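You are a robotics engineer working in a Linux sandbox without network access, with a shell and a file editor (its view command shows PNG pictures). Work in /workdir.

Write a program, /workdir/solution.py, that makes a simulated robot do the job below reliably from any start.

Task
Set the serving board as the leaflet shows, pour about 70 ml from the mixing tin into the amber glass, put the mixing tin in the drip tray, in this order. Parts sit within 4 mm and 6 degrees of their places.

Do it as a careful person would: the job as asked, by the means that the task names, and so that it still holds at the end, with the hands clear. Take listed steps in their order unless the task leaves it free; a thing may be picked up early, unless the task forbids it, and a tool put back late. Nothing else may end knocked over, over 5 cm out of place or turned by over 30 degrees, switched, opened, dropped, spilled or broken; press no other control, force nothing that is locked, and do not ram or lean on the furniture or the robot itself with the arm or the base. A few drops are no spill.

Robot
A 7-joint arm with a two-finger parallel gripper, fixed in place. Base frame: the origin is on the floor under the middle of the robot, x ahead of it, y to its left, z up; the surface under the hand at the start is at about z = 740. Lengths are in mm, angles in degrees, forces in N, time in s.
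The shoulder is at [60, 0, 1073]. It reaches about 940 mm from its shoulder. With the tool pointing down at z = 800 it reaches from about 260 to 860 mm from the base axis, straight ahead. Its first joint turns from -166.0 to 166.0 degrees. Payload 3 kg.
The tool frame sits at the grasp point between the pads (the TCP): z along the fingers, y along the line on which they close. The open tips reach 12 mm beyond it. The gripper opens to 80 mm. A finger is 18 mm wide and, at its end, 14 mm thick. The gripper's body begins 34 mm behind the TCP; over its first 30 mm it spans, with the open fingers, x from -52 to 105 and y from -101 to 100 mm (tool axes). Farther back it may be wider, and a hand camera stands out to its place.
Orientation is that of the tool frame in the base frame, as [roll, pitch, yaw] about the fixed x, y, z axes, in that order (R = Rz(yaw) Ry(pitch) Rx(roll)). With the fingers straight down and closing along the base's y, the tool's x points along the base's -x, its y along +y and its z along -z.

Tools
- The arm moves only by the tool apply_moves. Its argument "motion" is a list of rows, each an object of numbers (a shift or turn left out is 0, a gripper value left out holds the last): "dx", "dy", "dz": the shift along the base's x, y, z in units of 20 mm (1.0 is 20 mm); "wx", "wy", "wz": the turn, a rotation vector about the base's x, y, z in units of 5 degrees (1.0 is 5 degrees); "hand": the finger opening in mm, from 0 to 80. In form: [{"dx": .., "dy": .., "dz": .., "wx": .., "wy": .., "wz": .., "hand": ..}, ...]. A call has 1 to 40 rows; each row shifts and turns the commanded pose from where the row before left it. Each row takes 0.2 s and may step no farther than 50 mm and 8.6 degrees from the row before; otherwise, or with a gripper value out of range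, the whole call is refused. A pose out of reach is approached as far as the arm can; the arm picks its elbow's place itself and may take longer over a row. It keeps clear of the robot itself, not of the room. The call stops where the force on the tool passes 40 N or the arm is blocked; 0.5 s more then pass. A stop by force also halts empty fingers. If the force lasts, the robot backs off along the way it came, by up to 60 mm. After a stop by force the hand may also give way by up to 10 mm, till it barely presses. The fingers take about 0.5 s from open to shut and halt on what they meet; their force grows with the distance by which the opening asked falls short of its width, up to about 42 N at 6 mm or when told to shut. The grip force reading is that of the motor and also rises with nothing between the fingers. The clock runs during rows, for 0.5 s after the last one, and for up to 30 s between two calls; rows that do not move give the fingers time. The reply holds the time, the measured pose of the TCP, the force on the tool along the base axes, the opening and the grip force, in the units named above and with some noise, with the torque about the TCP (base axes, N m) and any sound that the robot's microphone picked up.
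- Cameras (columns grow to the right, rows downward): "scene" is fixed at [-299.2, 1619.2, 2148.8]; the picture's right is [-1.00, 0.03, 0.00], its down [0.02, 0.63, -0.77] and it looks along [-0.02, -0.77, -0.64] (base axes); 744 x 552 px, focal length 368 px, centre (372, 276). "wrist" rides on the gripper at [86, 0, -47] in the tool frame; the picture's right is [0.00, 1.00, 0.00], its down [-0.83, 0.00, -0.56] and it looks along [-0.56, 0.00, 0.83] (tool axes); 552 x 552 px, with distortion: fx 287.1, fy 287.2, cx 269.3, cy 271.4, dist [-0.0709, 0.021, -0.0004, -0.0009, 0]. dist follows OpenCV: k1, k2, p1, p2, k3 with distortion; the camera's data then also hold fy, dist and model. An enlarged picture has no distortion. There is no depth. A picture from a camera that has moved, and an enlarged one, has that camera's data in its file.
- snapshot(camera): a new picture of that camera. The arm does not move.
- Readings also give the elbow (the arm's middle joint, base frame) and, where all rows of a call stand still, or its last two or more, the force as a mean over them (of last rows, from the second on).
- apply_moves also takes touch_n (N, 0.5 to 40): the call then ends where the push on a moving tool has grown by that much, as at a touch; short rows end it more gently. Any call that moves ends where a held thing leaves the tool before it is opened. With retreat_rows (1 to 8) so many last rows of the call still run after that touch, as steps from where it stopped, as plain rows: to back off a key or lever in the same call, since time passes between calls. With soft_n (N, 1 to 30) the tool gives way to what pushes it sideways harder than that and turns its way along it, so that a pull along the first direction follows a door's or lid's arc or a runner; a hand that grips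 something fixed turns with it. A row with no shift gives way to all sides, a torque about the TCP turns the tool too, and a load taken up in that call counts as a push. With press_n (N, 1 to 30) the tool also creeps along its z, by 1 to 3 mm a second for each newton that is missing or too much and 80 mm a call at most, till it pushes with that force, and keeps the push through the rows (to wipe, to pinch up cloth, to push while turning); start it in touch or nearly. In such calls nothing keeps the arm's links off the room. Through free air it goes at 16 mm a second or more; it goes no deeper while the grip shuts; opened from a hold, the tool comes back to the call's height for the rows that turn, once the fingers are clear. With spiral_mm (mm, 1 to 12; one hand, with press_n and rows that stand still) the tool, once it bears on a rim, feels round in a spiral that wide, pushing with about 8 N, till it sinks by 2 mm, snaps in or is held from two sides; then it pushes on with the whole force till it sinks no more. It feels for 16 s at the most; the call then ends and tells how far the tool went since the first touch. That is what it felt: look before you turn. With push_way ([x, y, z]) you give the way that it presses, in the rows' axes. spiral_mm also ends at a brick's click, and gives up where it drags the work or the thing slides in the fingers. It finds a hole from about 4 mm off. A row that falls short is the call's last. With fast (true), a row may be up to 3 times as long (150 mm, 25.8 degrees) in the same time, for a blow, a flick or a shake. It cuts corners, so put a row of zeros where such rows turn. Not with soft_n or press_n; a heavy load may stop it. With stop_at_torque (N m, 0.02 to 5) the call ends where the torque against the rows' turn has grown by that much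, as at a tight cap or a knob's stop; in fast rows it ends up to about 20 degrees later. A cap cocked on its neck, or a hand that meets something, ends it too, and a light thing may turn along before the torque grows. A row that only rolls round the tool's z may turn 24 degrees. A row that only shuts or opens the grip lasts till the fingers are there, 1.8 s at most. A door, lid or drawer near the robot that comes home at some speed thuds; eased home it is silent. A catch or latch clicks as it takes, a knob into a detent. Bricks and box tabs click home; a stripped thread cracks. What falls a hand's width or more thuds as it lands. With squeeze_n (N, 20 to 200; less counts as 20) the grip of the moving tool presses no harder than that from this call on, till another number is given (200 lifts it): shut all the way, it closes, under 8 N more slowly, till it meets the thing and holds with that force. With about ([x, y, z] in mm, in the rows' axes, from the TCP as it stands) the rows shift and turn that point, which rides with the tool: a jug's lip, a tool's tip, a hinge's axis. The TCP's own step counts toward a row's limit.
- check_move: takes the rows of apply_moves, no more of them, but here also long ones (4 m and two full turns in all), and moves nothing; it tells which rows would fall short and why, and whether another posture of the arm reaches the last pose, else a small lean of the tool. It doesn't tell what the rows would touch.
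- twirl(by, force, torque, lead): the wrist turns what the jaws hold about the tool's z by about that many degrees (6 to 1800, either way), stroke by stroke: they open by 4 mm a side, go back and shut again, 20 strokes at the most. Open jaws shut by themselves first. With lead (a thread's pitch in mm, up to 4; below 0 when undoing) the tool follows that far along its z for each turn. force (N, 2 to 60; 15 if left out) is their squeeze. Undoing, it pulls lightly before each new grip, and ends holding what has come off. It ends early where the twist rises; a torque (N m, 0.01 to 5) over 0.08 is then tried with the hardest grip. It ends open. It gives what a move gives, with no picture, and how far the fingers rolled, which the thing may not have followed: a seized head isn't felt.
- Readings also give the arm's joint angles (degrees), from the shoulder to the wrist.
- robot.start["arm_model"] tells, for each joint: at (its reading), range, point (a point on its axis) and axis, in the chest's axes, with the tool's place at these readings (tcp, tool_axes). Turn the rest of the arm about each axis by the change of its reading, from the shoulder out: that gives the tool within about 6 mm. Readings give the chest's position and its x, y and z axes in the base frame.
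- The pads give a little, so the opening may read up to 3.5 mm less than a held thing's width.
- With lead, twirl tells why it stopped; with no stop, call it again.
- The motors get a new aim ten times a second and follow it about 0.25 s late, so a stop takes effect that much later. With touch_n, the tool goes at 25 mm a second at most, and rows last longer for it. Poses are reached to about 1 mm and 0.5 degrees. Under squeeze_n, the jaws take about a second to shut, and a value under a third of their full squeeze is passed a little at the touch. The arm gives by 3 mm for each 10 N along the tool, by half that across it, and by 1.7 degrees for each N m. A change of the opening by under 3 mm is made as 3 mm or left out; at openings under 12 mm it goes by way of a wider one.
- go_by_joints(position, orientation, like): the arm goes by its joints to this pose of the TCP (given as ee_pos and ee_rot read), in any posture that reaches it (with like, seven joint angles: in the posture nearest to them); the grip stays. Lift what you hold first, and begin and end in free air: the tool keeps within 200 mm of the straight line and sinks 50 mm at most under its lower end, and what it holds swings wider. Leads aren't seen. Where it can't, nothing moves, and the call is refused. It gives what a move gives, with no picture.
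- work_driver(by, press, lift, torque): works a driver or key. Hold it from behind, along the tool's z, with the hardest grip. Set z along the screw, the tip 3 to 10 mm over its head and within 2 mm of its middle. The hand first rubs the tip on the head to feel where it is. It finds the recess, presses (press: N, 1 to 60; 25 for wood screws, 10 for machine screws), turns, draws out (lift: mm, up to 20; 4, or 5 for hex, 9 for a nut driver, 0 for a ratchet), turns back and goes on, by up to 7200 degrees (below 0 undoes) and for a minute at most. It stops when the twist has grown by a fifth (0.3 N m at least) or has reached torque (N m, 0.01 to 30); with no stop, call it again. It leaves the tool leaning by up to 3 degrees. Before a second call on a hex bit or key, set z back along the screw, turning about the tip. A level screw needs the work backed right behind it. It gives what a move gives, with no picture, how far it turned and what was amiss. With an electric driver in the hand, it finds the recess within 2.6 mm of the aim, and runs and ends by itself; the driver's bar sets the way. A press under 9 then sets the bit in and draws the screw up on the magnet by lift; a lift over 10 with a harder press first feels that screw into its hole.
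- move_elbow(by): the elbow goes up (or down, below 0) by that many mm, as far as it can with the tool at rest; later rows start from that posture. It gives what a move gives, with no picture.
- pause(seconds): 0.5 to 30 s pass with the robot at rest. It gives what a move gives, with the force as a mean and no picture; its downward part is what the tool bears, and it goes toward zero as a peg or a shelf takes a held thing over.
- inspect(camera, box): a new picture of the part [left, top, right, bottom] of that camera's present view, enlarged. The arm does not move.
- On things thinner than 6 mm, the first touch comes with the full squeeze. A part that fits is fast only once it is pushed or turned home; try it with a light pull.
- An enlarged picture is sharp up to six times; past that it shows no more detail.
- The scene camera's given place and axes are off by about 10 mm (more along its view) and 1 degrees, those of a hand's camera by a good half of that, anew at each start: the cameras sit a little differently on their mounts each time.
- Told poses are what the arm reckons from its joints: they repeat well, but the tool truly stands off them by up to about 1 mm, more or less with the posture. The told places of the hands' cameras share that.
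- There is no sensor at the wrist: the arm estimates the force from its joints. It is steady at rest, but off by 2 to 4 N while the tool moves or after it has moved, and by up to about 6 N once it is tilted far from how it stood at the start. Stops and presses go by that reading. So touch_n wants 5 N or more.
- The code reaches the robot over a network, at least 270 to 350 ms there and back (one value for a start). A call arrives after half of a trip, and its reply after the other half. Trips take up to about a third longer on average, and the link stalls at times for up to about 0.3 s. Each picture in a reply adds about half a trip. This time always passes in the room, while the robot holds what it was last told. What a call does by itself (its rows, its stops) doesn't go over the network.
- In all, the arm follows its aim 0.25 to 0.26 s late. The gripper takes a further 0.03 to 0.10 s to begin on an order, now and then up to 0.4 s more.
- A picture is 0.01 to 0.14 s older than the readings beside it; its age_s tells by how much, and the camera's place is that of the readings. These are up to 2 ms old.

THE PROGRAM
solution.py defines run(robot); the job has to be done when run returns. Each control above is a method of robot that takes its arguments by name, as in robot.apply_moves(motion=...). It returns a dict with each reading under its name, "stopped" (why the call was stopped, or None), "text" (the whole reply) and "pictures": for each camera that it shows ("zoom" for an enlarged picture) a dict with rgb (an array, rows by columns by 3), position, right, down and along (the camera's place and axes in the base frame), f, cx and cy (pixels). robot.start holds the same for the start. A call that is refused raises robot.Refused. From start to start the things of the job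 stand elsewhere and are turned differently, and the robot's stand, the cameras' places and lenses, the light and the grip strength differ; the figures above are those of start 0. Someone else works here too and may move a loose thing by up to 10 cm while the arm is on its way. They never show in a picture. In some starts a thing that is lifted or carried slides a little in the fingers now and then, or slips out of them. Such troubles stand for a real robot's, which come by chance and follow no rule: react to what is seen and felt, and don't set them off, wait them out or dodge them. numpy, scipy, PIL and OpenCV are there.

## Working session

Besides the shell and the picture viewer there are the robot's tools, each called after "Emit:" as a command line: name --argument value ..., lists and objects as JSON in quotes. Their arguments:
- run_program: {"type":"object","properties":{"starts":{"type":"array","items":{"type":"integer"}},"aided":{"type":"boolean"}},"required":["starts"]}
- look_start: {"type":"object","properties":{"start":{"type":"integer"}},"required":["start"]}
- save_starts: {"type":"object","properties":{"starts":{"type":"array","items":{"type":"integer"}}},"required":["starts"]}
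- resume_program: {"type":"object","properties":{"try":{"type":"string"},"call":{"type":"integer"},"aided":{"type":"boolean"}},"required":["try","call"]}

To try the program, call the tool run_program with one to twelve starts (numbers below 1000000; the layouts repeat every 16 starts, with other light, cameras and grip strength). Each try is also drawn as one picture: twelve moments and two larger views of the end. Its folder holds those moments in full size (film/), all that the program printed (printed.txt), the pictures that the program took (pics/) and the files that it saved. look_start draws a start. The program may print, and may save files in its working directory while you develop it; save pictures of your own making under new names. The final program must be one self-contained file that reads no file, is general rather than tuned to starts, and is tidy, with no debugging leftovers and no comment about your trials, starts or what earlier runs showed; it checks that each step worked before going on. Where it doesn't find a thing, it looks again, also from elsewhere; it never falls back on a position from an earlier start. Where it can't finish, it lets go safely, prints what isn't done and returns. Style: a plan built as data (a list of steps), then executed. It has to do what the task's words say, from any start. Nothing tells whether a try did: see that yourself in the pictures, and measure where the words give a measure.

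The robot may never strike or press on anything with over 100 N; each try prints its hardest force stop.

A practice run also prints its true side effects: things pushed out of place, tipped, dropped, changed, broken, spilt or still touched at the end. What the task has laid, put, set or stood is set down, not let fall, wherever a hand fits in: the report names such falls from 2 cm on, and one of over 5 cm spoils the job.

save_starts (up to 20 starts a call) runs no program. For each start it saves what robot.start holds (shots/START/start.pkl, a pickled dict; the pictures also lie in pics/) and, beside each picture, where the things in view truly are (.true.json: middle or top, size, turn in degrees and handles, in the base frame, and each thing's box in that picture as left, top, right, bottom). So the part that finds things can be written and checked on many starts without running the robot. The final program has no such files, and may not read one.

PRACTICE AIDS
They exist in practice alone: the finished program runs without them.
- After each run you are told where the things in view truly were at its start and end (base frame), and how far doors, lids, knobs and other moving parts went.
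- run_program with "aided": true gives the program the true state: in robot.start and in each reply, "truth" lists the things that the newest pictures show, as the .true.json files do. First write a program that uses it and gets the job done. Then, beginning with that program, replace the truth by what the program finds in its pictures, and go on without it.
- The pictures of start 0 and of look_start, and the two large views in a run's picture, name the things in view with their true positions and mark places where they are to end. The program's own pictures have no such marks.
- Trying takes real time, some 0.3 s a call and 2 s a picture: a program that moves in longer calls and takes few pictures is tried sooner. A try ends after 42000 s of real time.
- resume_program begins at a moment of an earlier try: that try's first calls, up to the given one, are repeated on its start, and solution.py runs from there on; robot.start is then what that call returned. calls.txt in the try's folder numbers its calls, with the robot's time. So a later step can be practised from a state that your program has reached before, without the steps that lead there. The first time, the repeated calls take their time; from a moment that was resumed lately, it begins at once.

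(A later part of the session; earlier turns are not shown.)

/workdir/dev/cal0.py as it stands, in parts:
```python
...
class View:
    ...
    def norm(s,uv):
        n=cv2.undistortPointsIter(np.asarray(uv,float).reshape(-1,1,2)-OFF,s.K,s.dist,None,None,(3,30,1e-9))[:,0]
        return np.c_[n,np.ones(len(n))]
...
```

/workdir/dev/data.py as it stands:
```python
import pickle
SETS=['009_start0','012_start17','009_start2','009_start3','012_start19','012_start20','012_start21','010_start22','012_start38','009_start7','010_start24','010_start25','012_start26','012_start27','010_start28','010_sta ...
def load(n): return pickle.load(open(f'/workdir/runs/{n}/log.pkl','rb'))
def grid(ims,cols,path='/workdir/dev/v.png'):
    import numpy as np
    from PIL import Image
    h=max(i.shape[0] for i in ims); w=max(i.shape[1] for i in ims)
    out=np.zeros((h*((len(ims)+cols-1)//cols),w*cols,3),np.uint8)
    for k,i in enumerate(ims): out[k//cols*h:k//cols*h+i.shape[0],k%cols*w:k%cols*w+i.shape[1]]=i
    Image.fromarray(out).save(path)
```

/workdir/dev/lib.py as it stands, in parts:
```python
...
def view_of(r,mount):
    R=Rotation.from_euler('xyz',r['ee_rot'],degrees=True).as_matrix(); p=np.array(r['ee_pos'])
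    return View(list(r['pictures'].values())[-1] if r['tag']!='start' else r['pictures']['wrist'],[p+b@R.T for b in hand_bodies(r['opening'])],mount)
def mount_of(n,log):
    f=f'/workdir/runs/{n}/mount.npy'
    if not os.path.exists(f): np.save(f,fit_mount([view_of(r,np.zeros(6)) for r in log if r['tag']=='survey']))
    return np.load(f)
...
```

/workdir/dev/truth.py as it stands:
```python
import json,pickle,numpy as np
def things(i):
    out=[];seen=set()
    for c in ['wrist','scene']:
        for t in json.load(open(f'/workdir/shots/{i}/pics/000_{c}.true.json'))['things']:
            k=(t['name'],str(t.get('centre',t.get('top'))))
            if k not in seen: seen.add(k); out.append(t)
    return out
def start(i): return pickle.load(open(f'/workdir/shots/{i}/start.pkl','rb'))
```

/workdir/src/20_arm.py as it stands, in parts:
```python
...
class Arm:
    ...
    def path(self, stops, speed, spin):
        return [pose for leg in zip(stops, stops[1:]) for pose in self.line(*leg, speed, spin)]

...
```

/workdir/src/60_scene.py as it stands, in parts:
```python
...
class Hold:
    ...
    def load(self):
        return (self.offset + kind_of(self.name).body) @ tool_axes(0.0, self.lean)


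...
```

View /workdir/dev/v.png

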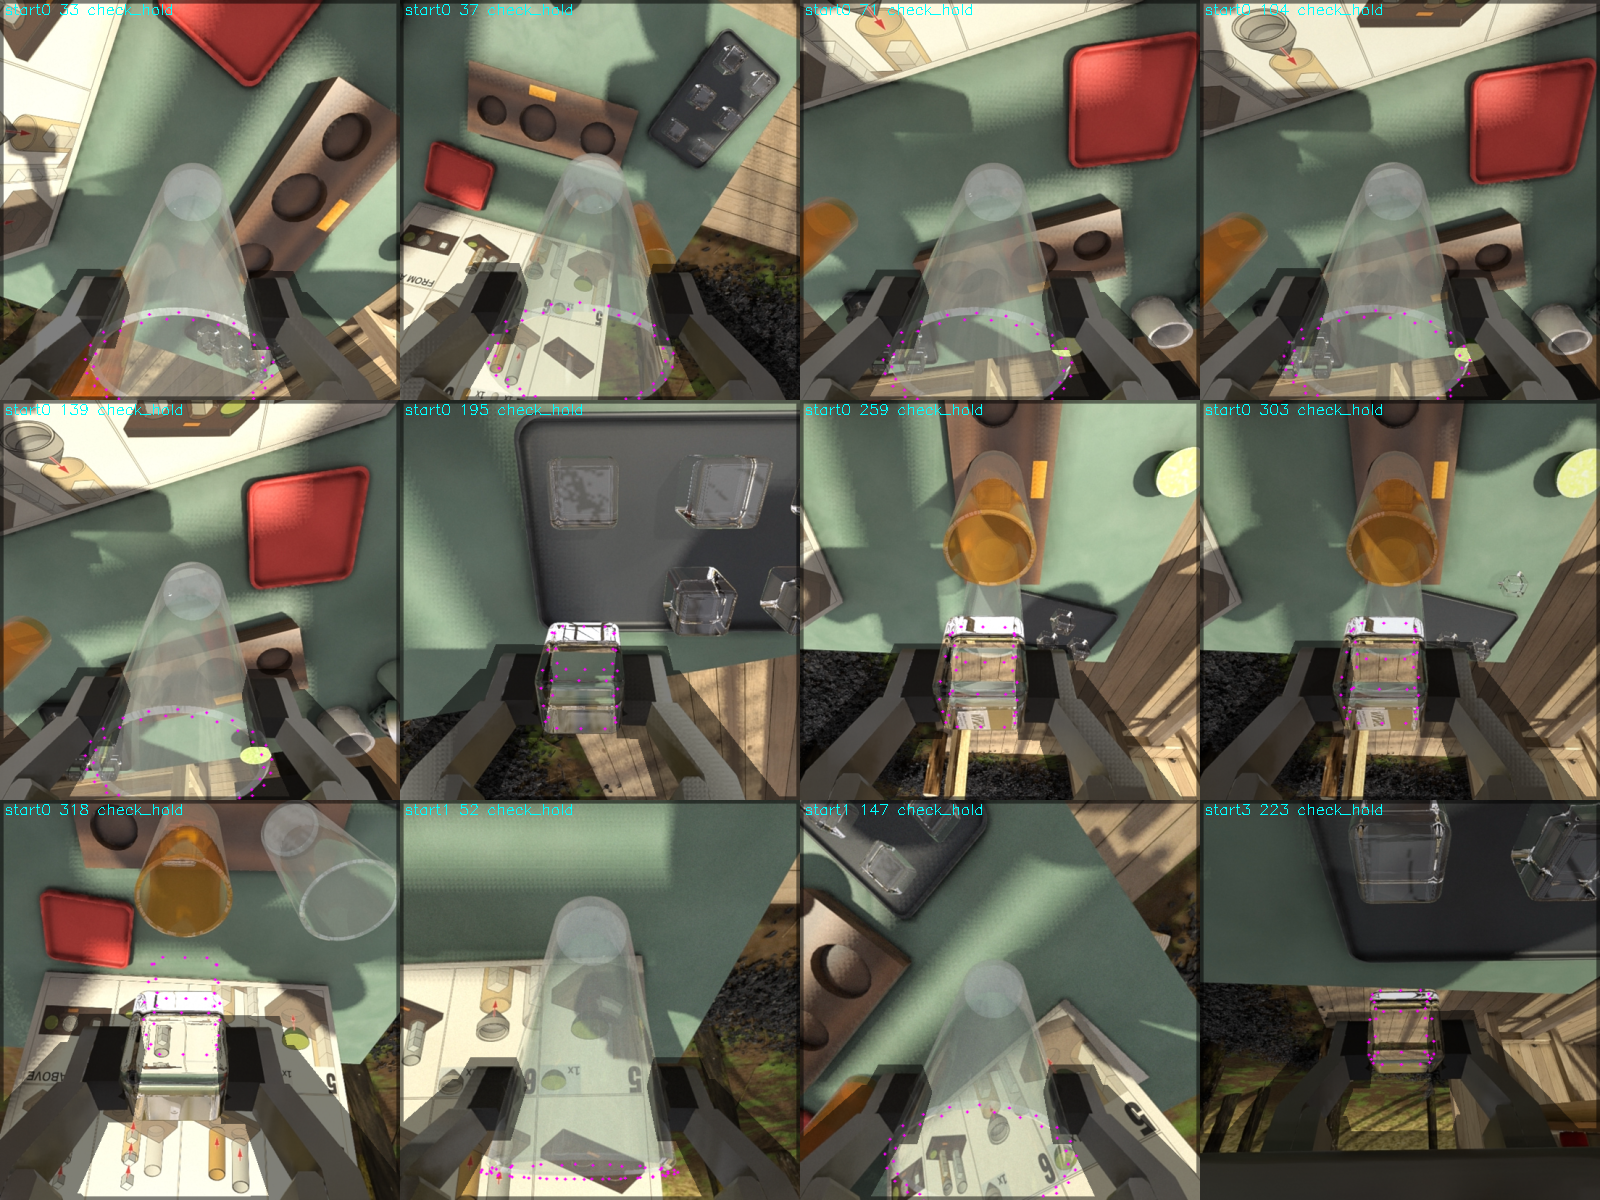

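```bash
cd /workdir; for s in 1 3 7; do echo == $s; grep -v "^Trouble\|survey" runs/013_start$s/printed.txt | cut -c1-150 | head -48; grep -m1 survey runs/013_start$s/printed.txt | cut -c1-70; done
```

```text
== 1
   [44|21] take soda glass [ 0.   0.  17.6] lean 20 turn -28
   [71|25] examine soda glass 0.83 [277.6 719.7 880.    0.    0. ]  err [ 0.6 -0.3  0. ] yaw 34 tilt 0
   [85|34] stopped: stopped in row 3: the held thing left the tool; the commanded pose is  [0.4, -0.6, 0.5] [277.2, 720.7, 907.5]
   [90|37] take soda glass [ 0.   0.  18.6] lean -10 turn 152
   [102|42] examine soda glass 0.89 [278.9 720.1 880.    0.    0. ]  err [-1.1  0.1  0. ] yaw 37 tilt 0
   [116|52] hold False [ 0.   0.  18.6] op 57.8 40.0 top [278.5 720.9 925. ]  err [-0.5 -1.1  1. ] yaw -8 tilt 0
   [128|56] stopped: stopped in row 19: the force on the tool changed by as much as was ask [0.3, -0.2, 1.4] [248.8, 714.4, 861.8]
   [159|72] take soda glass [ 0.   0.  18.6] lean -10 turn 150
   [220|92] take soda glass [ 0.   0.  17.6] lean 20 turn -45
   [288|112] take soda glass [ 0.   0.  18.6] lean 10 turn 0
   [355|132] take soda glass [ 0.   0.  18.6] lean 10 turn 105
   [391|137] examine soda glass 0.80 [249.  713.7 880.    0.    0. ]  err [-0.  -1.3  0. ] yaw 37 tilt 0
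   [404|147] hold False [ 0.   0.  18.6] op 56.6 40.0 top [249.5 713.3 925.9]  err [-0.5 -0.7 -0.1] yaw 37 tilt 0
   [427|152] stopped: stopped in row 19: the force on the tool changed by as much as was ask [-1.0, -1.1, -2.2] [226.0, 713.2, 861.8]
   [466|169] take soda glass [ 0.   0.  18.6] lean 10 turn -62
   [495|173] examine soda glass 0.84 [225.9 715.  880.    0.    0. ]  err [-0.1  1.   0. ] yaw 22 tilt 0
   [509|183] hold False [ 0.   0.  18.6] op 56.6 40.3 top [225.3 715.2 925.2]  err [1.3 0.2 0.2] yaw 38 tilt 0
   [523|187] stopped: stopped in row 20: the force on the tool changed by as much as was ask [-0.6, -0.5, 0.5] [225.7, 713.3, 860.9]
   [564|204] take soda glass [ 0.   0.  18.6] lean 10 turn -17
   [595|208] examine soda glass 0.83 [226.1 712.1 880.    0.    0. ]  err [1.1 0.1 0. ] yaw -22 tilt 0
   [605|215] hold False [ 0.   0.  18.6] op 56.6 40.3 top [226.3 711.6 925.2]  err [ 1.3  0.6 -0.8] yaw 38 tilt 0
   [628|220] stopped: stopped in row 20: the force on the tool changed by as much as was ask [-0.4, -1.5, -1.2] [226.3, 690.2, 860.9]
Not done: the soda glass in the end recess; the amber glass in the middle recess; ice block 1 in the amber glass; ice block 2 in the amber glass; ice 
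   [44|21] survey mount [ 5.5 -2.1  7.7  0.2 -0.1  0. ] {'board': 1.19
== 3
   [45|21] take soda glass [ 0.   0.  12.2] lean 40 turn -29
   [72|25] examine soda glass 1.17 [299.9 832.8 880.    0.    0. ]  err [-1.1 -0.2  0. ] yaw 1 tilt 0
   [83|33] hold True [-0.4 -0.9 14.3] op 57.7 36.8 top [300.2 831.9 925.6]  err [-0.8 -0.1  0.6] yaw -44 tilt 0
   [90|37] hold True [-0.3 -1.7 12.6] op 57.7 37.3 top [ 298.3  667.3 1069.6]  err [-1.7 -0.7 -0.4] yaw -44 tilt 0
   [90|38] confirm board 1.07 [350.3 605.1 764.  -43.9   0. ]  err [1.3 1.1 0. ] yaw 0 tilt 0
   [100|42] stopped: stopped in row 14: the force on the tool changed by as much as was ask [1.0, 1.8, -0.2] [300.1, 668.9, 879.3]
   [100|43] hold True [-0.8 -1.4 13.3] op 57.7 36.2 top [299.  667.7 892.6]  err [-2.  -0.3  0.6] yaw -44 tilt 0
   [105|46] confirm soda glass 1.01 [300.3 667.6 892.6 -14.1   0. ]  err [-0.7 -0.4  0.6] yaw -44 tilt 0
   [105|46] confirm board 1.22 [350.4 605.5 764.  -44.2   0. ]  err [0.4 0.5 0. ] yaw -0 tilt 0
Done: the soda glass in the end recess.
   [105|46] take amber glass [ 0.   0.  17.6] lean 20 turn -179
   [115|51] examine amber glass 1.19 [333.7 462.9 880.    0.    0. ]  err [-2.3  0.9  0. ] yaw -18 tilt 0
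   [127|59] hold True [-1.3 -1.9 16.3] op 57.0 37.1 top [333.  465.2 923.6]  err [-2.   1.2 -0.4] yaw 42 tilt 0
   [135|63] hold True [-0.8 -1.4 16.6] op 57.0 36.7 top [ 370.5  598.8 1072.1]  err [-0.5  1.8  0.1] yaw 42 tilt 1
   [135|64] confirm board 1.11 [349.4 605.9 764.  -44.2   0. ]  err [-0.6  0.9  0. ] yaw -0 tilt 0
   [145|68] stopped: stopped in row 14: the force on the tool changed by as much as was ask [-0.1, 0.2, -0.6] [369.6, 598.5, 875.4]
   [145|69] hold True [-0.7 -1.4 16.7] op 57.0 36.8 top [370.9 599.4 892.1]  err [-1.1  2.4  0.1] yaw 42 tilt 1
   [150|72] confirm amber glass 1.12 [370.3 597.2 892.1 150.9   0. ]  err [-0.7  0.2  0.1] yaw 42 tilt 0
   [150|72] confirm board 1.14 [349.2 605.5 764.  -44.4   0. ]  err [-0.8  0.5  0. ] yaw -0 tilt 0
Done: the amber glass in the middle recess.
   [150|72] take ice block 2 [0.  0.  4.6] lean 10 turn 61
   [160|77] examine ice block 2 1.42 [138.4 657.6 773.   50.5   0. ]  err [-1.6  1.6  0.5] yaw -0 tilt 0
   [174|87] hold True [-0.6 -1.4  3.6] op 28.3 37.3 top [139.8 657.2 816.8]  err [-0.2  0.2 -0.7] yaw 0 tilt 0
   [188|92] hold True [-0.4 -1.5  1.2] op 28.3 37.2 top [370.  596.  979.1]  err [-3.   0.  -1.4] yaw 1 tilt 0
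   [188|93] confirm amber glass 1.07 [370.2 595.7 892.1 150.9   0. ]  err [-0.8 -1.3  0.1] yaw 42 tilt 0
   [198|101] confirm amber glass 0.78 [369.4 595.7 892.1 150.9   0. ]  err [-1.6 -1.3  0.1] yaw 42 tilt 0
   [204|104] ice [([2.1, 0.7, -44.0], -1, 0)]
Done: ice block 1 in the amber glass.
   [204|104] take ice block 4 [0.  0.  4.6] lean 10 turn 144
   [214|109] examine ice block 4 1.51 [ 90.9 694.5 773.   51.4   0. ]  err [-2.1  0.5  0.5] yaw 0 tilt 0
   [225|117] hold True [ 0.2 -1.5  4.3] op 28.3 36.6 top [ 89.6 694.1 817.9]  err [-2.4  1.1 -0.6] yaw 0 tilt 0
   [234|121] hold True [-0.9 -1.8  3.5] op 28.3 36.6 top [368.6 595.3 981. ]  err [-3.4  0.3 -0.5] yaw 0 tilt 0
   [234|122] confirm amber glass 1.09 [370.  595.7 892.1 150.9   0. ]  err [-1.  -1.3  0.1] yaw 42 tilt 0
   [244|129] confirm amber glass 0.74 [370.3 599.6 892.1 150.9   0. ]  err [-0.7  2.6  0.1] yaw 42 tilt 0
   [256|135] hold True [ 3.5 -0.6  9.4] op 28.3 37.3 top [368.2 594.7 986.9]  err [-3.8 -1.3  4.4] yaw 0 tilt 0
   [256|136] confirm amber glass 1.14 [369.  597.4 892.1 150.9   0. ]  err [-2.   0.4  0.1] yaw 42 tilt 0
   [266|144] confirm amber glass 1.02 [368.3 597.8 892.1 150.9   0. ]  err [-2.7  0.8  0.1] yaw 42 tilt 0
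   [270|147] ice [([1.4, 2.8, -15.0], 0, 0), ([2.1, 0.7, -44.0], -1, 0)]
Done: ice block 2 in the amber glass.
   [270|147] take ice block 3 [0.  0.  4.6] lean 10 turn -122
   [281|152] examine ice block 3 1.45 [129.2 739.8 773.   51.    0. ]  err [-1.8 -1.2  0.5] yaw 0 tilt 0
   [294|162] hold True [-2.1 -1.7  3.1] op 28.3 37.2 top [126.9 739.  816.7]  err [-3.1  0.  -0.8] yaw 0 tilt 0
   [302|166] hold True [-1.9 -2.1  2.5] op 28.3 37.0 top [367.7 597.4 981. ]  err [-3.3  0.4 -1.5] yaw 0 tilt 0
   [302|167] confirm amber glass 1.08 [370.2 595.7 892.1 150.9   0. ]  err [-0.8 -1.3  0.1] yaw 42 tilt 0
   [312|174] confirm amber glass 0.79 [370.8 599.1 892.1 150.9   0. ]  err [-0.2  2.1  0.1] yaw 42 tilt 0
   [324|180] hold True [-1.5 -1.3  1.6] op 28.3 37.2 top [370.5 598.  979.9]  err [-1.5  2.  -1.6] yaw 1 tilt 1
   [324|181] confirm amber glass 1.06 [368.9 597.2 892.1 150.9   0. ]  err [-2.1  0.2  0.1] yaw 42 tilt 0
   [331|186] confirm amber glass 0.91 [368.4 598.2 892.1 150.9   0. ]  err [-2.6  1.2  0.1] yaw 42 tilt 0
   [45|21] survey mount [ -0.7  -0.5 -10.9  -0.2   0.3   0.7] {'board'
== 7
   [43|21] take soda glass [ 0.   0.  15.6] lean 30 turn -175
   [74|25] examine soda glass 0.99 [208.4 408.9 880.    0.    0. ]  err [-0.6 -0.1  0. ] yaw -18 tilt 0
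   [86|35] hold True [-1.2 -2.1 15.3] op 57.7 21.7 top [206.4 411.  924.9]  err [-1.6  2.  -1.1] yaw -33 tilt 0
   [95|39] hold False [-1.2 -2.1 15.3] op 57.7 22.2 top [ 259.2  542.4 1072. ]  err [ 0.2 -1.6 -1. ] yaw -34 tilt 1
   [111|43] stopped: stopped in row 20: the force on the tool changed by as much as was ask [-0.9, 0.0, -1.4] [216.0, 406.9, 863.7]
   [140|59] take soda glass [ 0.   0.  17.6] lean 20 turn 141
   [170|64] examine soda glass 0.97 [215.8 406.8 880.    0.    0. ]  err [-1.2  0.8  0. ] yaw 27 tilt 0
   [179|70] hold True [-1.2 -2.  18.1] op 57.7 22.0 top [215.8 408.9 925.6]  err [-1.2  2.9 -0.4] yaw -33 tilt 0
   [184|74] hold True [-1.2 -1.8 18.5] op 57.7 22.7 top [ 258.9  541.9 1072.1]  err [-0.1  2.9  0.1] yaw -33 tilt 0
   [184|75] confirm board 1.15 [307.3 478.1 764.  -45.8   0. ]  err [0.3 1.1 0. ] yaw -1 tilt 0
   [193|79] stopped: stopped in row 14: the force on the tool changed by as much as was ask [-1.8, -0.2, -0.8] [257.4, 540.8, 873.3]
   [193|80] hold True [-3.  -1.5 15.8] op 57.7 21.8 top [259.9 542.9 889.1]  err [ 1.9  2.9 -2.9] yaw -33 tilt 0
   [198|83] confirm soda glass 0.99 [ 259.4  541.6  889.1 -165.4    0. ]  err [ 1.4  1.6 -2.9] yaw -33 tilt 0
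   [198|83] confirm board 1.12 [307.8 478.2 764.  -45.6   0. ]  err [0.8 1.2 0. ] yaw -1 tilt 0
Done: the soda glass in the end recess.
   [198|83] take amber glass [ 0.   0.  18.6] lean 10 turn 115
   [204|88] examine amber glass 1.01 [359.  641.9 880.    0.    0. ]  err [1.  1.9 0. ] yaw 25 tilt 0
   [213|94] hold True [ 2.8 -1.5 21.5] op 58.1 21.7 top [356.3 643.4 926.8]  err [-1.7  2.4  1.8] yaw 25 tilt 0
   [219|98] hold True [-0.5 -1.4 17.5] op 58.1 22.0 top [ 332.3  470.2 1066.9]  err [ 1.3  2.2 -2.1] yaw 24 tilt 1
   [219|99] confirm board 1.13 [308.2 478.2 764.  -45.5   0. ]  err [1.2 1.2 0. ] yaw -1 tilt 0
   [228|103] stopped: stopped in row 14: the force on the tool changed by as much as was ask [0.0, 1.7, 0.5] [328.7, 469.9, 872.7]
   [228|104] hold True [-1.1 -1.4 17.3] op 58.1 21.6 top [330.  470.9 890. ]  err [ 2.   1.9 -2. ] yaw 24 tilt 0
   [233|107] confirm amber glass 1.22 [330.1 469.8 890.  164.4   0. ]  err [ 2.1  0.8 -2. ] yaw 24 tilt 0
   [233|107] confirm board 1.05 [308.5 477.4 764.  -45.7   0. ]  err [1.5 0.4 0. ] yaw -1 tilt 0
Done: the amber glass in the middle recess.
   [233|107] take ice block 4 [0.  0.  4.6] lean 10 turn 142
   [243|112] examine ice block 4 1.20 [155.3 665.7 773.   45.4   0. ]  err [-0.7  0.7  0.5] yaw 0 tilt 0
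   [254|122] hold True [-0.9 -1.7  1.8] op 28.5 21.7 top [155.2 667.5 815.7]  err [ 0.2  2.5 -2.8] yaw 0 tilt 0
   [264|126] hold True [-0.2 -0.8  1.8] op 28.5 21.4 top [330.5 469.9 979.5]  err [-1.5  0.9 -3. ] yaw -0 tilt 0
   [264|127] confirm amber glass 1.15 [328.4 469.6 890.  164.4   0. ]  err [ 0.4  0.6 -2. ] yaw 24 tilt 0
   [271|133] confirm amber glass 0.91 [327.6 469.7 890.  164.4   0. ]  err [-0.4  0.7 -2. ] yaw 24 tilt 0
   [276|136] ice [([1.4, 1.4, -44.0], 0, 0)]
Done: ice block 1 in the amber glass.
   [276|136] take ice block 1 [0.  0.  3.6] lean 20 turn 137
   [286|141] examine ice block 1 1.21 [ 70.  580.9 773.   45.    0. ]  err [-1.   0.9  0.5] yaw -0 tilt 0
   [295|149] hold True [-1.  -1.1  0.7] op 28.5 21.7 top [ 70.  582.4 815.6]  err [-0.   2.4 -2.9] yaw -0 tilt 0
   [305|153] hold True [-2.2 -1.  -1.2] op 28.5 21.9 top [328.5 469.1 978.2]  err [ 2.5  0.1 -4.3] yaw -0 tilt 0
   [305|154] confirm amber glass 0.87 [327.3 471.9 890.  164.4   0. ]  err [-0.7  2.9 -2. ] yaw 24 tilt 0
   [312|160] confirm amber glass 0.59 [329.  467.3 890.  164.4   0. ]  err [ 1.  -1.7 -2. ] yaw 24 tilt 0
   [327|166] hold True [-0.9 -0.8 -0.5] op 28.5 22.3 top [330.3 467.1 979.8]  err [-0.7  1.1 -3.7] yaw 0 tilt 0
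   [327|167] confirm amber glass 0.87 [331.4 467.9 890.  164.4   0. ]  err [ 3.4 -1.1 -2. ] yaw 24 tilt 0
   [337|175] confirm amber glass 0.87 [327.6 469.3 890.  164.4   0. ]  err [-0.4  0.3 -2. ] yaw 24 tilt 0
   [348|181] hold True [-2.3 -1.  -1. ] op 28.5 21.7 top [328.9 469.6 979.5]  err [ 0.9  2.6 -4. ] yaw -0 tilt 0
   [348|182] confirm amber glass 0.82 [326.5 468.9 890.  164.4   0. ]  err [-1.5 -0.1 -2. ] yaw 24 tilt 0
   [356|189] confirm amber glass 0.88 [328.8 470.6 890.  164.4   0. ]  err [ 0.8  1.6 -2. ] yaw 24 tilt 0
   [361|192] ice [([0.0, -1.4, -15.0], 1, 0), ([1.4, 1.4, -44.0], 0, 0)]
Done: ice block 2 in the amber glass.
   [361|192] take ice block 3 [0.  0.  4.6] lean 10 turn -131
   [43|21] survey mount [-1.2  2.8 -9.7  0.1 -0.3  0.4] {'board': 1.21
```

```bash
cd /workdir; cat > dev/fing0.py <<'E'
import sys; sys.path.insert(0,'/workdir/dev')
from lib import *
ims=[]
for n in SETS[:6]:
    log=load(n); m=mount_of(n,log)
    vs=[view_of(r,m) for r in log if r['tag'] in('survey',)]
    a=np.mean([v.rgb for v in vs],0)
    a=(255*(a/255)**0.6).astype(np.uint8)
    ims.append(cv2.resize(a[330:552,30:520],None,fx=1.6,fy=1.6,interpolation=cv2.INTER_CUBIC))
    print(n,m,[r['opening'] for r in log if r['tag']=='survey'])
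grid(ims,2)
E
python dev/fing0.py
```

```text
009_start0 [ 5.9 -4.7  5.4  0.3  0.  -0.5] [79.9, 79.9, 79.9, 79.9, 79.9, 79.9, 79.9]
012_start17 [ 3.6 -0.6 -9.1 -0.4 -0.7 -0.1] [80.0, 80.0, 80.0, 80.0, 80.0, 80.0, 80.0]
009_start2 [ 6.3 -5.   4.7 -0.  -0.9 -0.3] [80.0, 80.0, 80.0, 80.0, 80.0, 80.0, 80.0]
009_start3 [ -1.4   0.5 -10.   -0.1   0.3   0.6] [80.1, 80.1, 80.1, 80.1, 80.1, 80.1, 80.1]
012_start19 [-0.7  2.7 11.1 -0.5  0.2  0.1] [79.9, 79.9, 79.9, 79.9, 79.9, 79.9, 79.9]
012_start20 [ 1.6  0.4 -6.1  0.2 -0.   0.3] [80.0, 80.0, 80.0, 80.0, 80.0, 80.0, 80.0]
```

View /workdir/dev/v.png

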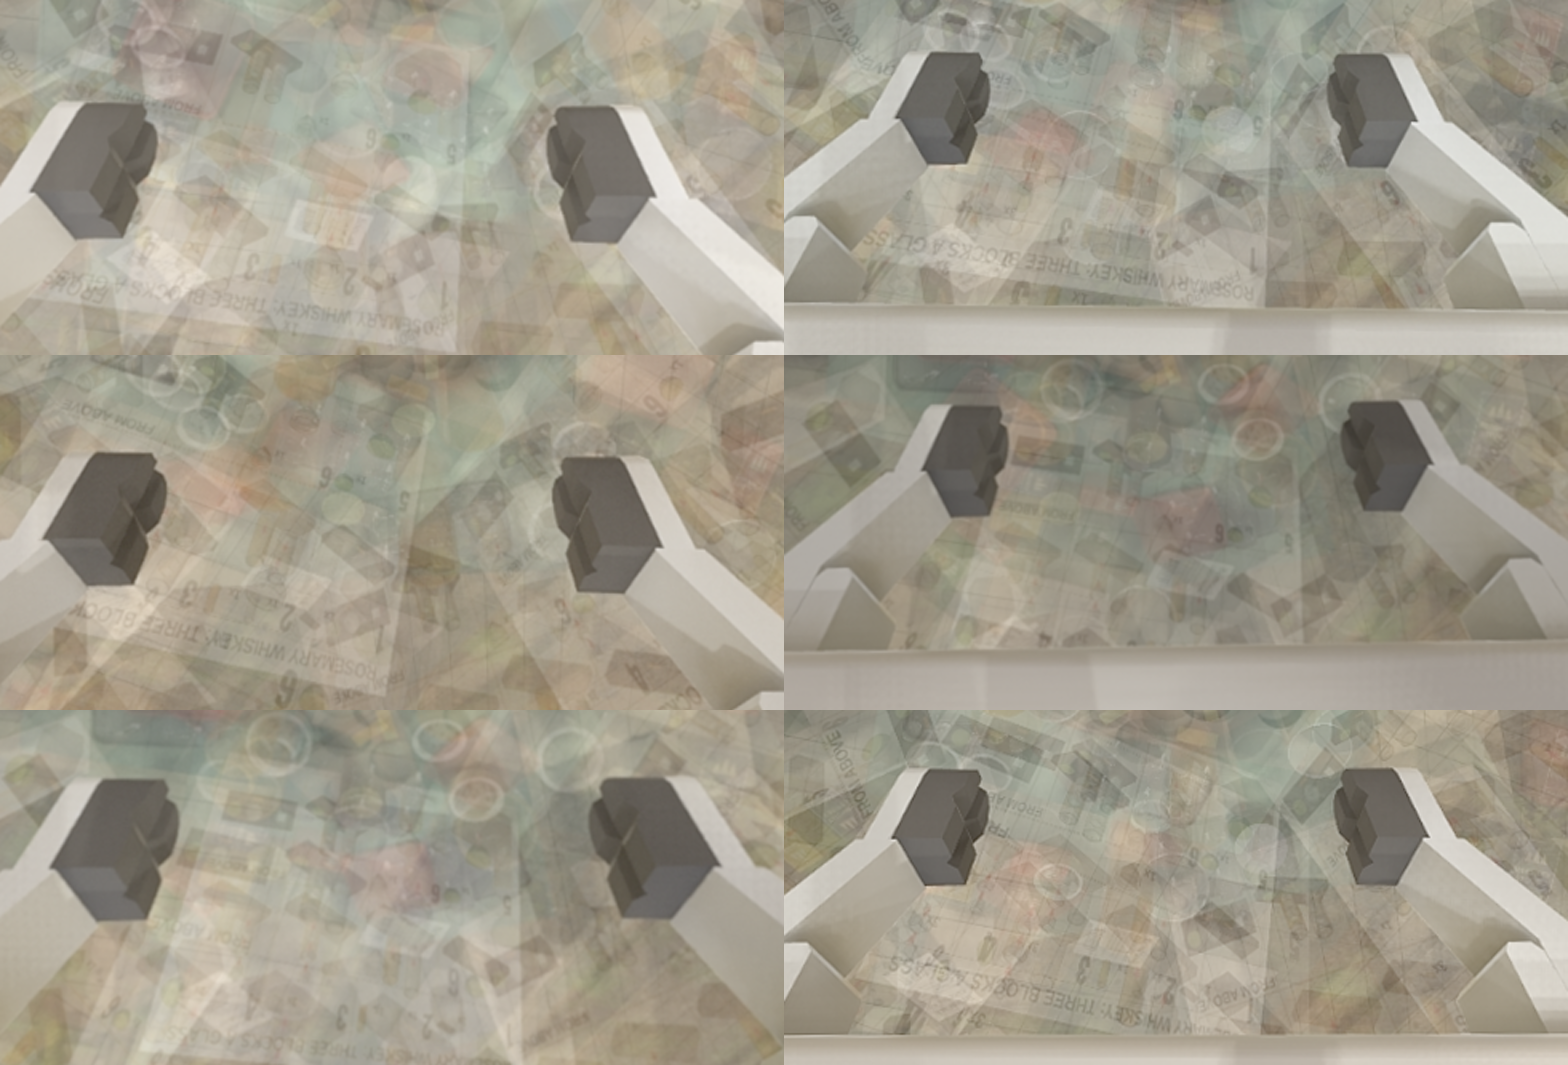

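```bash
cd /workdir
cat > dev/fing1.py <<'E'
import sys; sys.path.insert(0,'/workdir/dev')
from lib import *
import pickle,os
if not os.path.exists('dev/fing.pkl'):
    D=[]
    for n in SETS:
        log=load(n); m=mount_of(n,log)
        rs=[r for r in log if r['tag']=='survey']; vs=[view_of(r,m) for r in rs]
        g=np.mean([v.logs.mean(2) for v in vs],0); r=rs[0]; v=vs[0]
        R=Rotation.from_euler('xyz',r['ee_rot'],degrees=True).as_matrix(); p=np.array(r['ee_pos'])
        eye=np.mean([(v.told[0]-r['ee_pos'])@Rotation.from_euler('xyz',r['ee_rot'],degrees=True).as_matrix() for v,r in zip(vs,rs)],0)
        D.append(dict(n=n,m=m,g=g,f=v.f,c=v.centre,eye=eye,axes=R.T@v.told[1],op=r['opening']))
    pickle.dump(D,open('dev/fing.pkl','wb'))
D=pickle.load(open('dev/fing.pkl','rb'))
def proj(d,m,P):
    eye=d['eye']+d['axes']@m[:3]; A=d['axes']@Rotation.from_rotvec(m[3:],True).as_matrix()
    l=(P-eye)@A; return l[...,:2]/l[...,2:]*d['f']+d['c']
def corners(q,half):
    x,zt,zr,yt,yr=q
    return np.array([[x,half+2.5,zt],[x,half+yt,zt],[x,half+yr,zr],[-x,half+yr,zr],[-x,half+3,zr]])
if __name__=='__main__':
    ims=[]
    for d in D[:6]:
        print(d['eye'],d['m'])
        im=np.clip((d['g']-3.0)*110,0,255).astype(np.uint8); im=cv2.cvtColor(cv2.resize(im,None,fx=6,fy=6,interpolation=cv2.INTER_CUBIC),cv2.COLOR_GRAY2RGB)
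        for s in (1,-1):
            u=proj(d,d['m'],corners((9,12,-6,11,11),d['op']/2)*[1,s,1])
            U=((u+.5)*6-.5).astype(np.int32); cv2.polylines(im,[U],False,(255,0,0),1); c=U.mean(0).astype(int); ims.append(im[c[1]-330:c[1]+330,max(0,c[0]-330):c[0]+330].copy())
    grid([cv2.resize(i,(400,400),interpolation=cv2.INTER_AREA) for i in ims],4)
E
python dev/fing1.py
```

```text
[ 85.5   0.  -46.6] [ 5.9 -4.7  5.4  0.3  0.  -0.5]
[ 85.6   0.2 -46.7] [ 3.6 -0.6 -9.1 -0.4 -0.7 -0.1]
[ 85.5   0.1 -46.8] [ 6.3 -5.   4.7 -0.  -0.9 -0.3]
[ 85.6   0.2 -46.8] [ -1.4   0.5 -10.   -0.1   0.3   0.6]
[ 85.7   0.1 -46.6] [-0.7  2.7 11.1 -0.5  0.2  0.1]
[ 85.6  -0.1 -46.9] [ 1.6  0.4 -6.1  0.2 -0.   0.3]
```

View /workdir/dev/v.png

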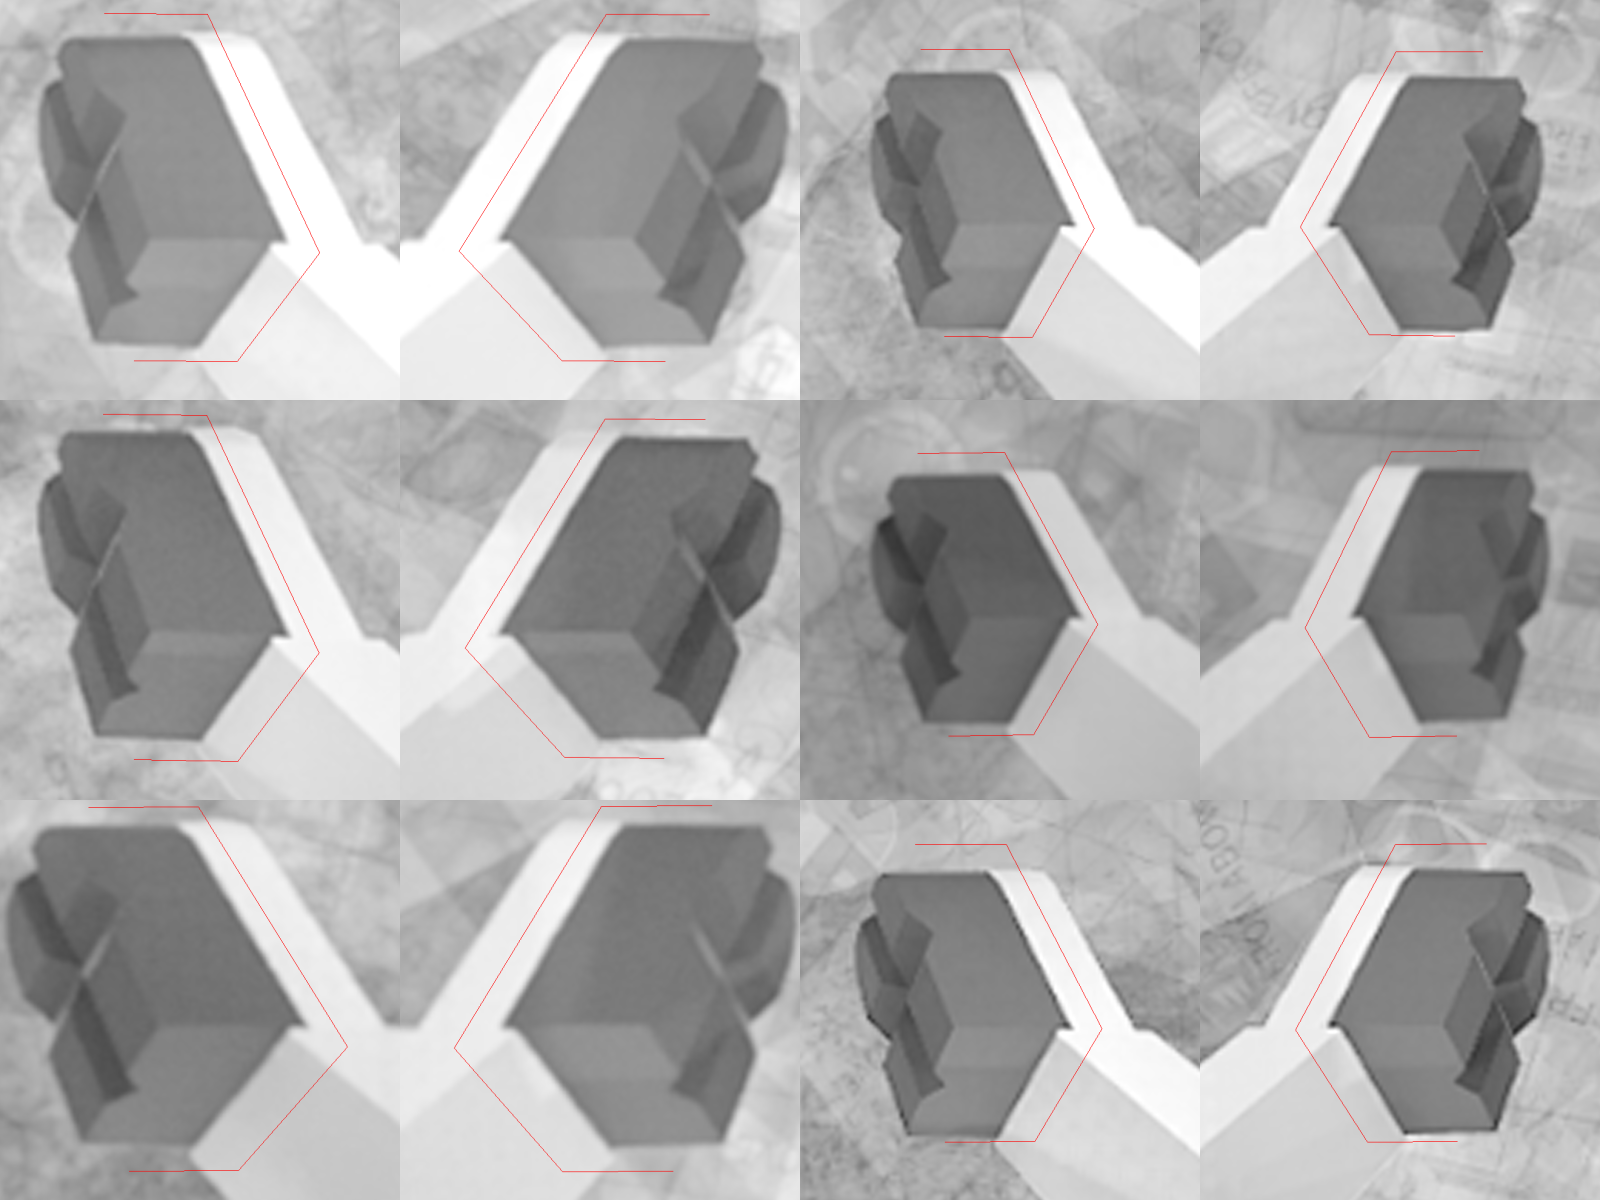

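```bash
cd /workdir; cat > dev/fing2.py <<'E'
import sys; sys.path.insert(0,'/workdir/dev')
from fing1 import *
from scipy.ndimage import map_coordinates
def lines(q):
    x,zt,zr,yo,yr,xb=q; h=40
    L=[([x,h+2.5,zt],[x,h+7.5,zt]),([x,h+yo,zt-3],[x,h+yo,zr+2]),([6,h+yr,zr],[-6,h+yr,zr]),([xb,h+6.5,zr],[xb,h+1.5,zr])]
    s=np.linspace(0,1,8)[:,None]
    P=np.array([np.array(a)*(1-s)+np.array(b)*s for a,b in L]); return np.concatenate([P,(P*[1,-1,1])[:,::-1]])
def measure(d,m,q,w):
    u=proj(d,m,lines(q)); t=u[:,-1]-u[:,0]; t/=np.linalg.norm(t,axis=1,keepdims=True); n=np.c_[t[:,1],-t[:,0]]
    k=np.arange(-w,w+.01,.1); S=u[:,:,None]+k[:,None]*n[:,None,None]
    prof=map_coordinates(d['g'],[S[...,1],S[...,0]],order=3,mode='nearest').mean(1)
    g=gaussian_filter1d(prof,8,axis=1,order=1,mode='nearest'); off=k[g.argmax(1)]
    return u.mean(1)+off[:,None]*n,n,off
q=np.array([8.7,9.5,-6,9.5,8.5,-8.]); M=np.array([d['m'] for d in D]); T=M.copy()
for w in (6,4,3):
    obs=[measure(d,m,q,w) for d,m in zip(D,T)]
    def res(z):
        q=z[:6]; t=z[6:].reshape(-1,3); r=[]
        for d,m,tt,(o,n,_) in zip(D,M,t,obs):
            r.append(((proj(d,np.r_[tt,m[3:]],lines(q)).mean(1)-o)*n).sum(1)/0.3); r.append((tt-m[:3])/1.2)
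        r.append([(q[0]-8.8)/1,(q[5]+8.5)/1])
        return np.concatenate(r)
    s=least_squares(res,np.r_[q,T[:,:3].ravel()],loss='soft_l1'); q=s.x[:6]; T[:,:3]=s.x[6:].reshape(-1,3)
    print(np.round(q,2).tolist(),np.std(s.fun))
np.set_printoptions(precision=2)
for d,m,t,r in zip(D,M,T,s.fun[:-2].reshape(18,-1)): print(d['n'],t[:3]-m[:3],r[:8]*.3)
print(np.mean(T-M,0),np.std(T-M,0))
E
python dev/fing2.py
```

```text
[8.38, 10.18, -5.93, 9.37, 7.41, -6.72] 2.002529323527485
[7.77, 10.64, -5.39, 9.73, 7.87, -7.83] 0.7328514724010448
[7.78, 10.64, -5.35, 9.72, 7.9, -7.88] 0.7225096837631578
009_start0 [-0.05  0.04  0.1 ] [-0.3   0.24 -0.19 -0.08 -0.1   0.15 -0.12  0.12]
012_start17 [-0.26 -0.15  0.83] [-0.43 -0.11  0.12  0.18  0.17  0.1  -0.08 -0.62]
009_start2 [-0.03  0.68  0.47] [-0.41  0.12 -0.1   0.22 -0.01  0.14 -0.13 -0.18]
009_start3 [-1.24 -0.1  -0.27] [ 0.49  0.01  0.   -0.45 -0.41 -0.14  0.17  0.15]
012_start19 [-0.13  0.41 -0.35] [ 0.09 -0.1   0.04  0.42  0.19  0.04 -0.11  0.02]
012_start20 [ 0.01 -0.62 -0.08] [ 0.27  0.1  -0.07 -0.73 -0.53 -0.14  0.18  0.17]
012_start21 [-0.63 -0.7   1.49] [-0.22  0.11 -0.16  0.22  0.08  0.23 -0.32  0.12]
010_start22 [-0.32 -0.49 -0.49] [ 0.07 -0.05  0.03 -0.16  0.07 -0.01 -0.    0.34]
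012_start38 [ 1.56  0.8  -0.39] [-0.52 -0.17  0.2   0.34  0.58  0.19 -0.21 -0.36]
009_start7 [-0.82 -0.71  0.67] [-0.04 -0.09  0.15 -0.2  -0.14 -0.09  0.16 -0.3 ]
010_start24 [-0.23  0.46 -0.94] [ 0.29 -0.06  0.04 -0.33 -0.01 -0.16  0.14  0.37]
010_start25 [-0.28 -0.35  0.79] [ 0.31  0.2  -0.21 -0.97 -0.19 -0.5   0.46  0.23]
012_start26 [-0.05 -0.16 -0.37] [ 0.1  -0.05  0.04 -0.15  0.1  -0.16  0.14  0.15]
012_start27 [-0.22 -0.94  0.28] [ 0.19 -0.07  0.03  0.06  0.09 -0.07  0.03  0.06]
010_start28 [-0.07  0.44 -0.97] [ 0.01 -0.16  0.12  0.23  0.31  0.   -0.03 -0.07]
010_start29 [0.   0.09 0.06] [-0.03  0.15 -0.16 -0.05 -0.13  0.14 -0.14  0.25]
010_start30 [-0.28  0.09  0.08] [-0.32  0.02  0.04 -0.15 -0.02 -0.05  0.13 -0.25]
012_start31 [-1.34  1.05 -0.72] [ 0.32  0.11 -0.16 -0.15 -0.08 -0.17  0.15  0.46]
[-0.24 -0.01  0.01  0.    0.    0.  ] [0.59 0.55 0.64 0.   0.   0.  ]
```

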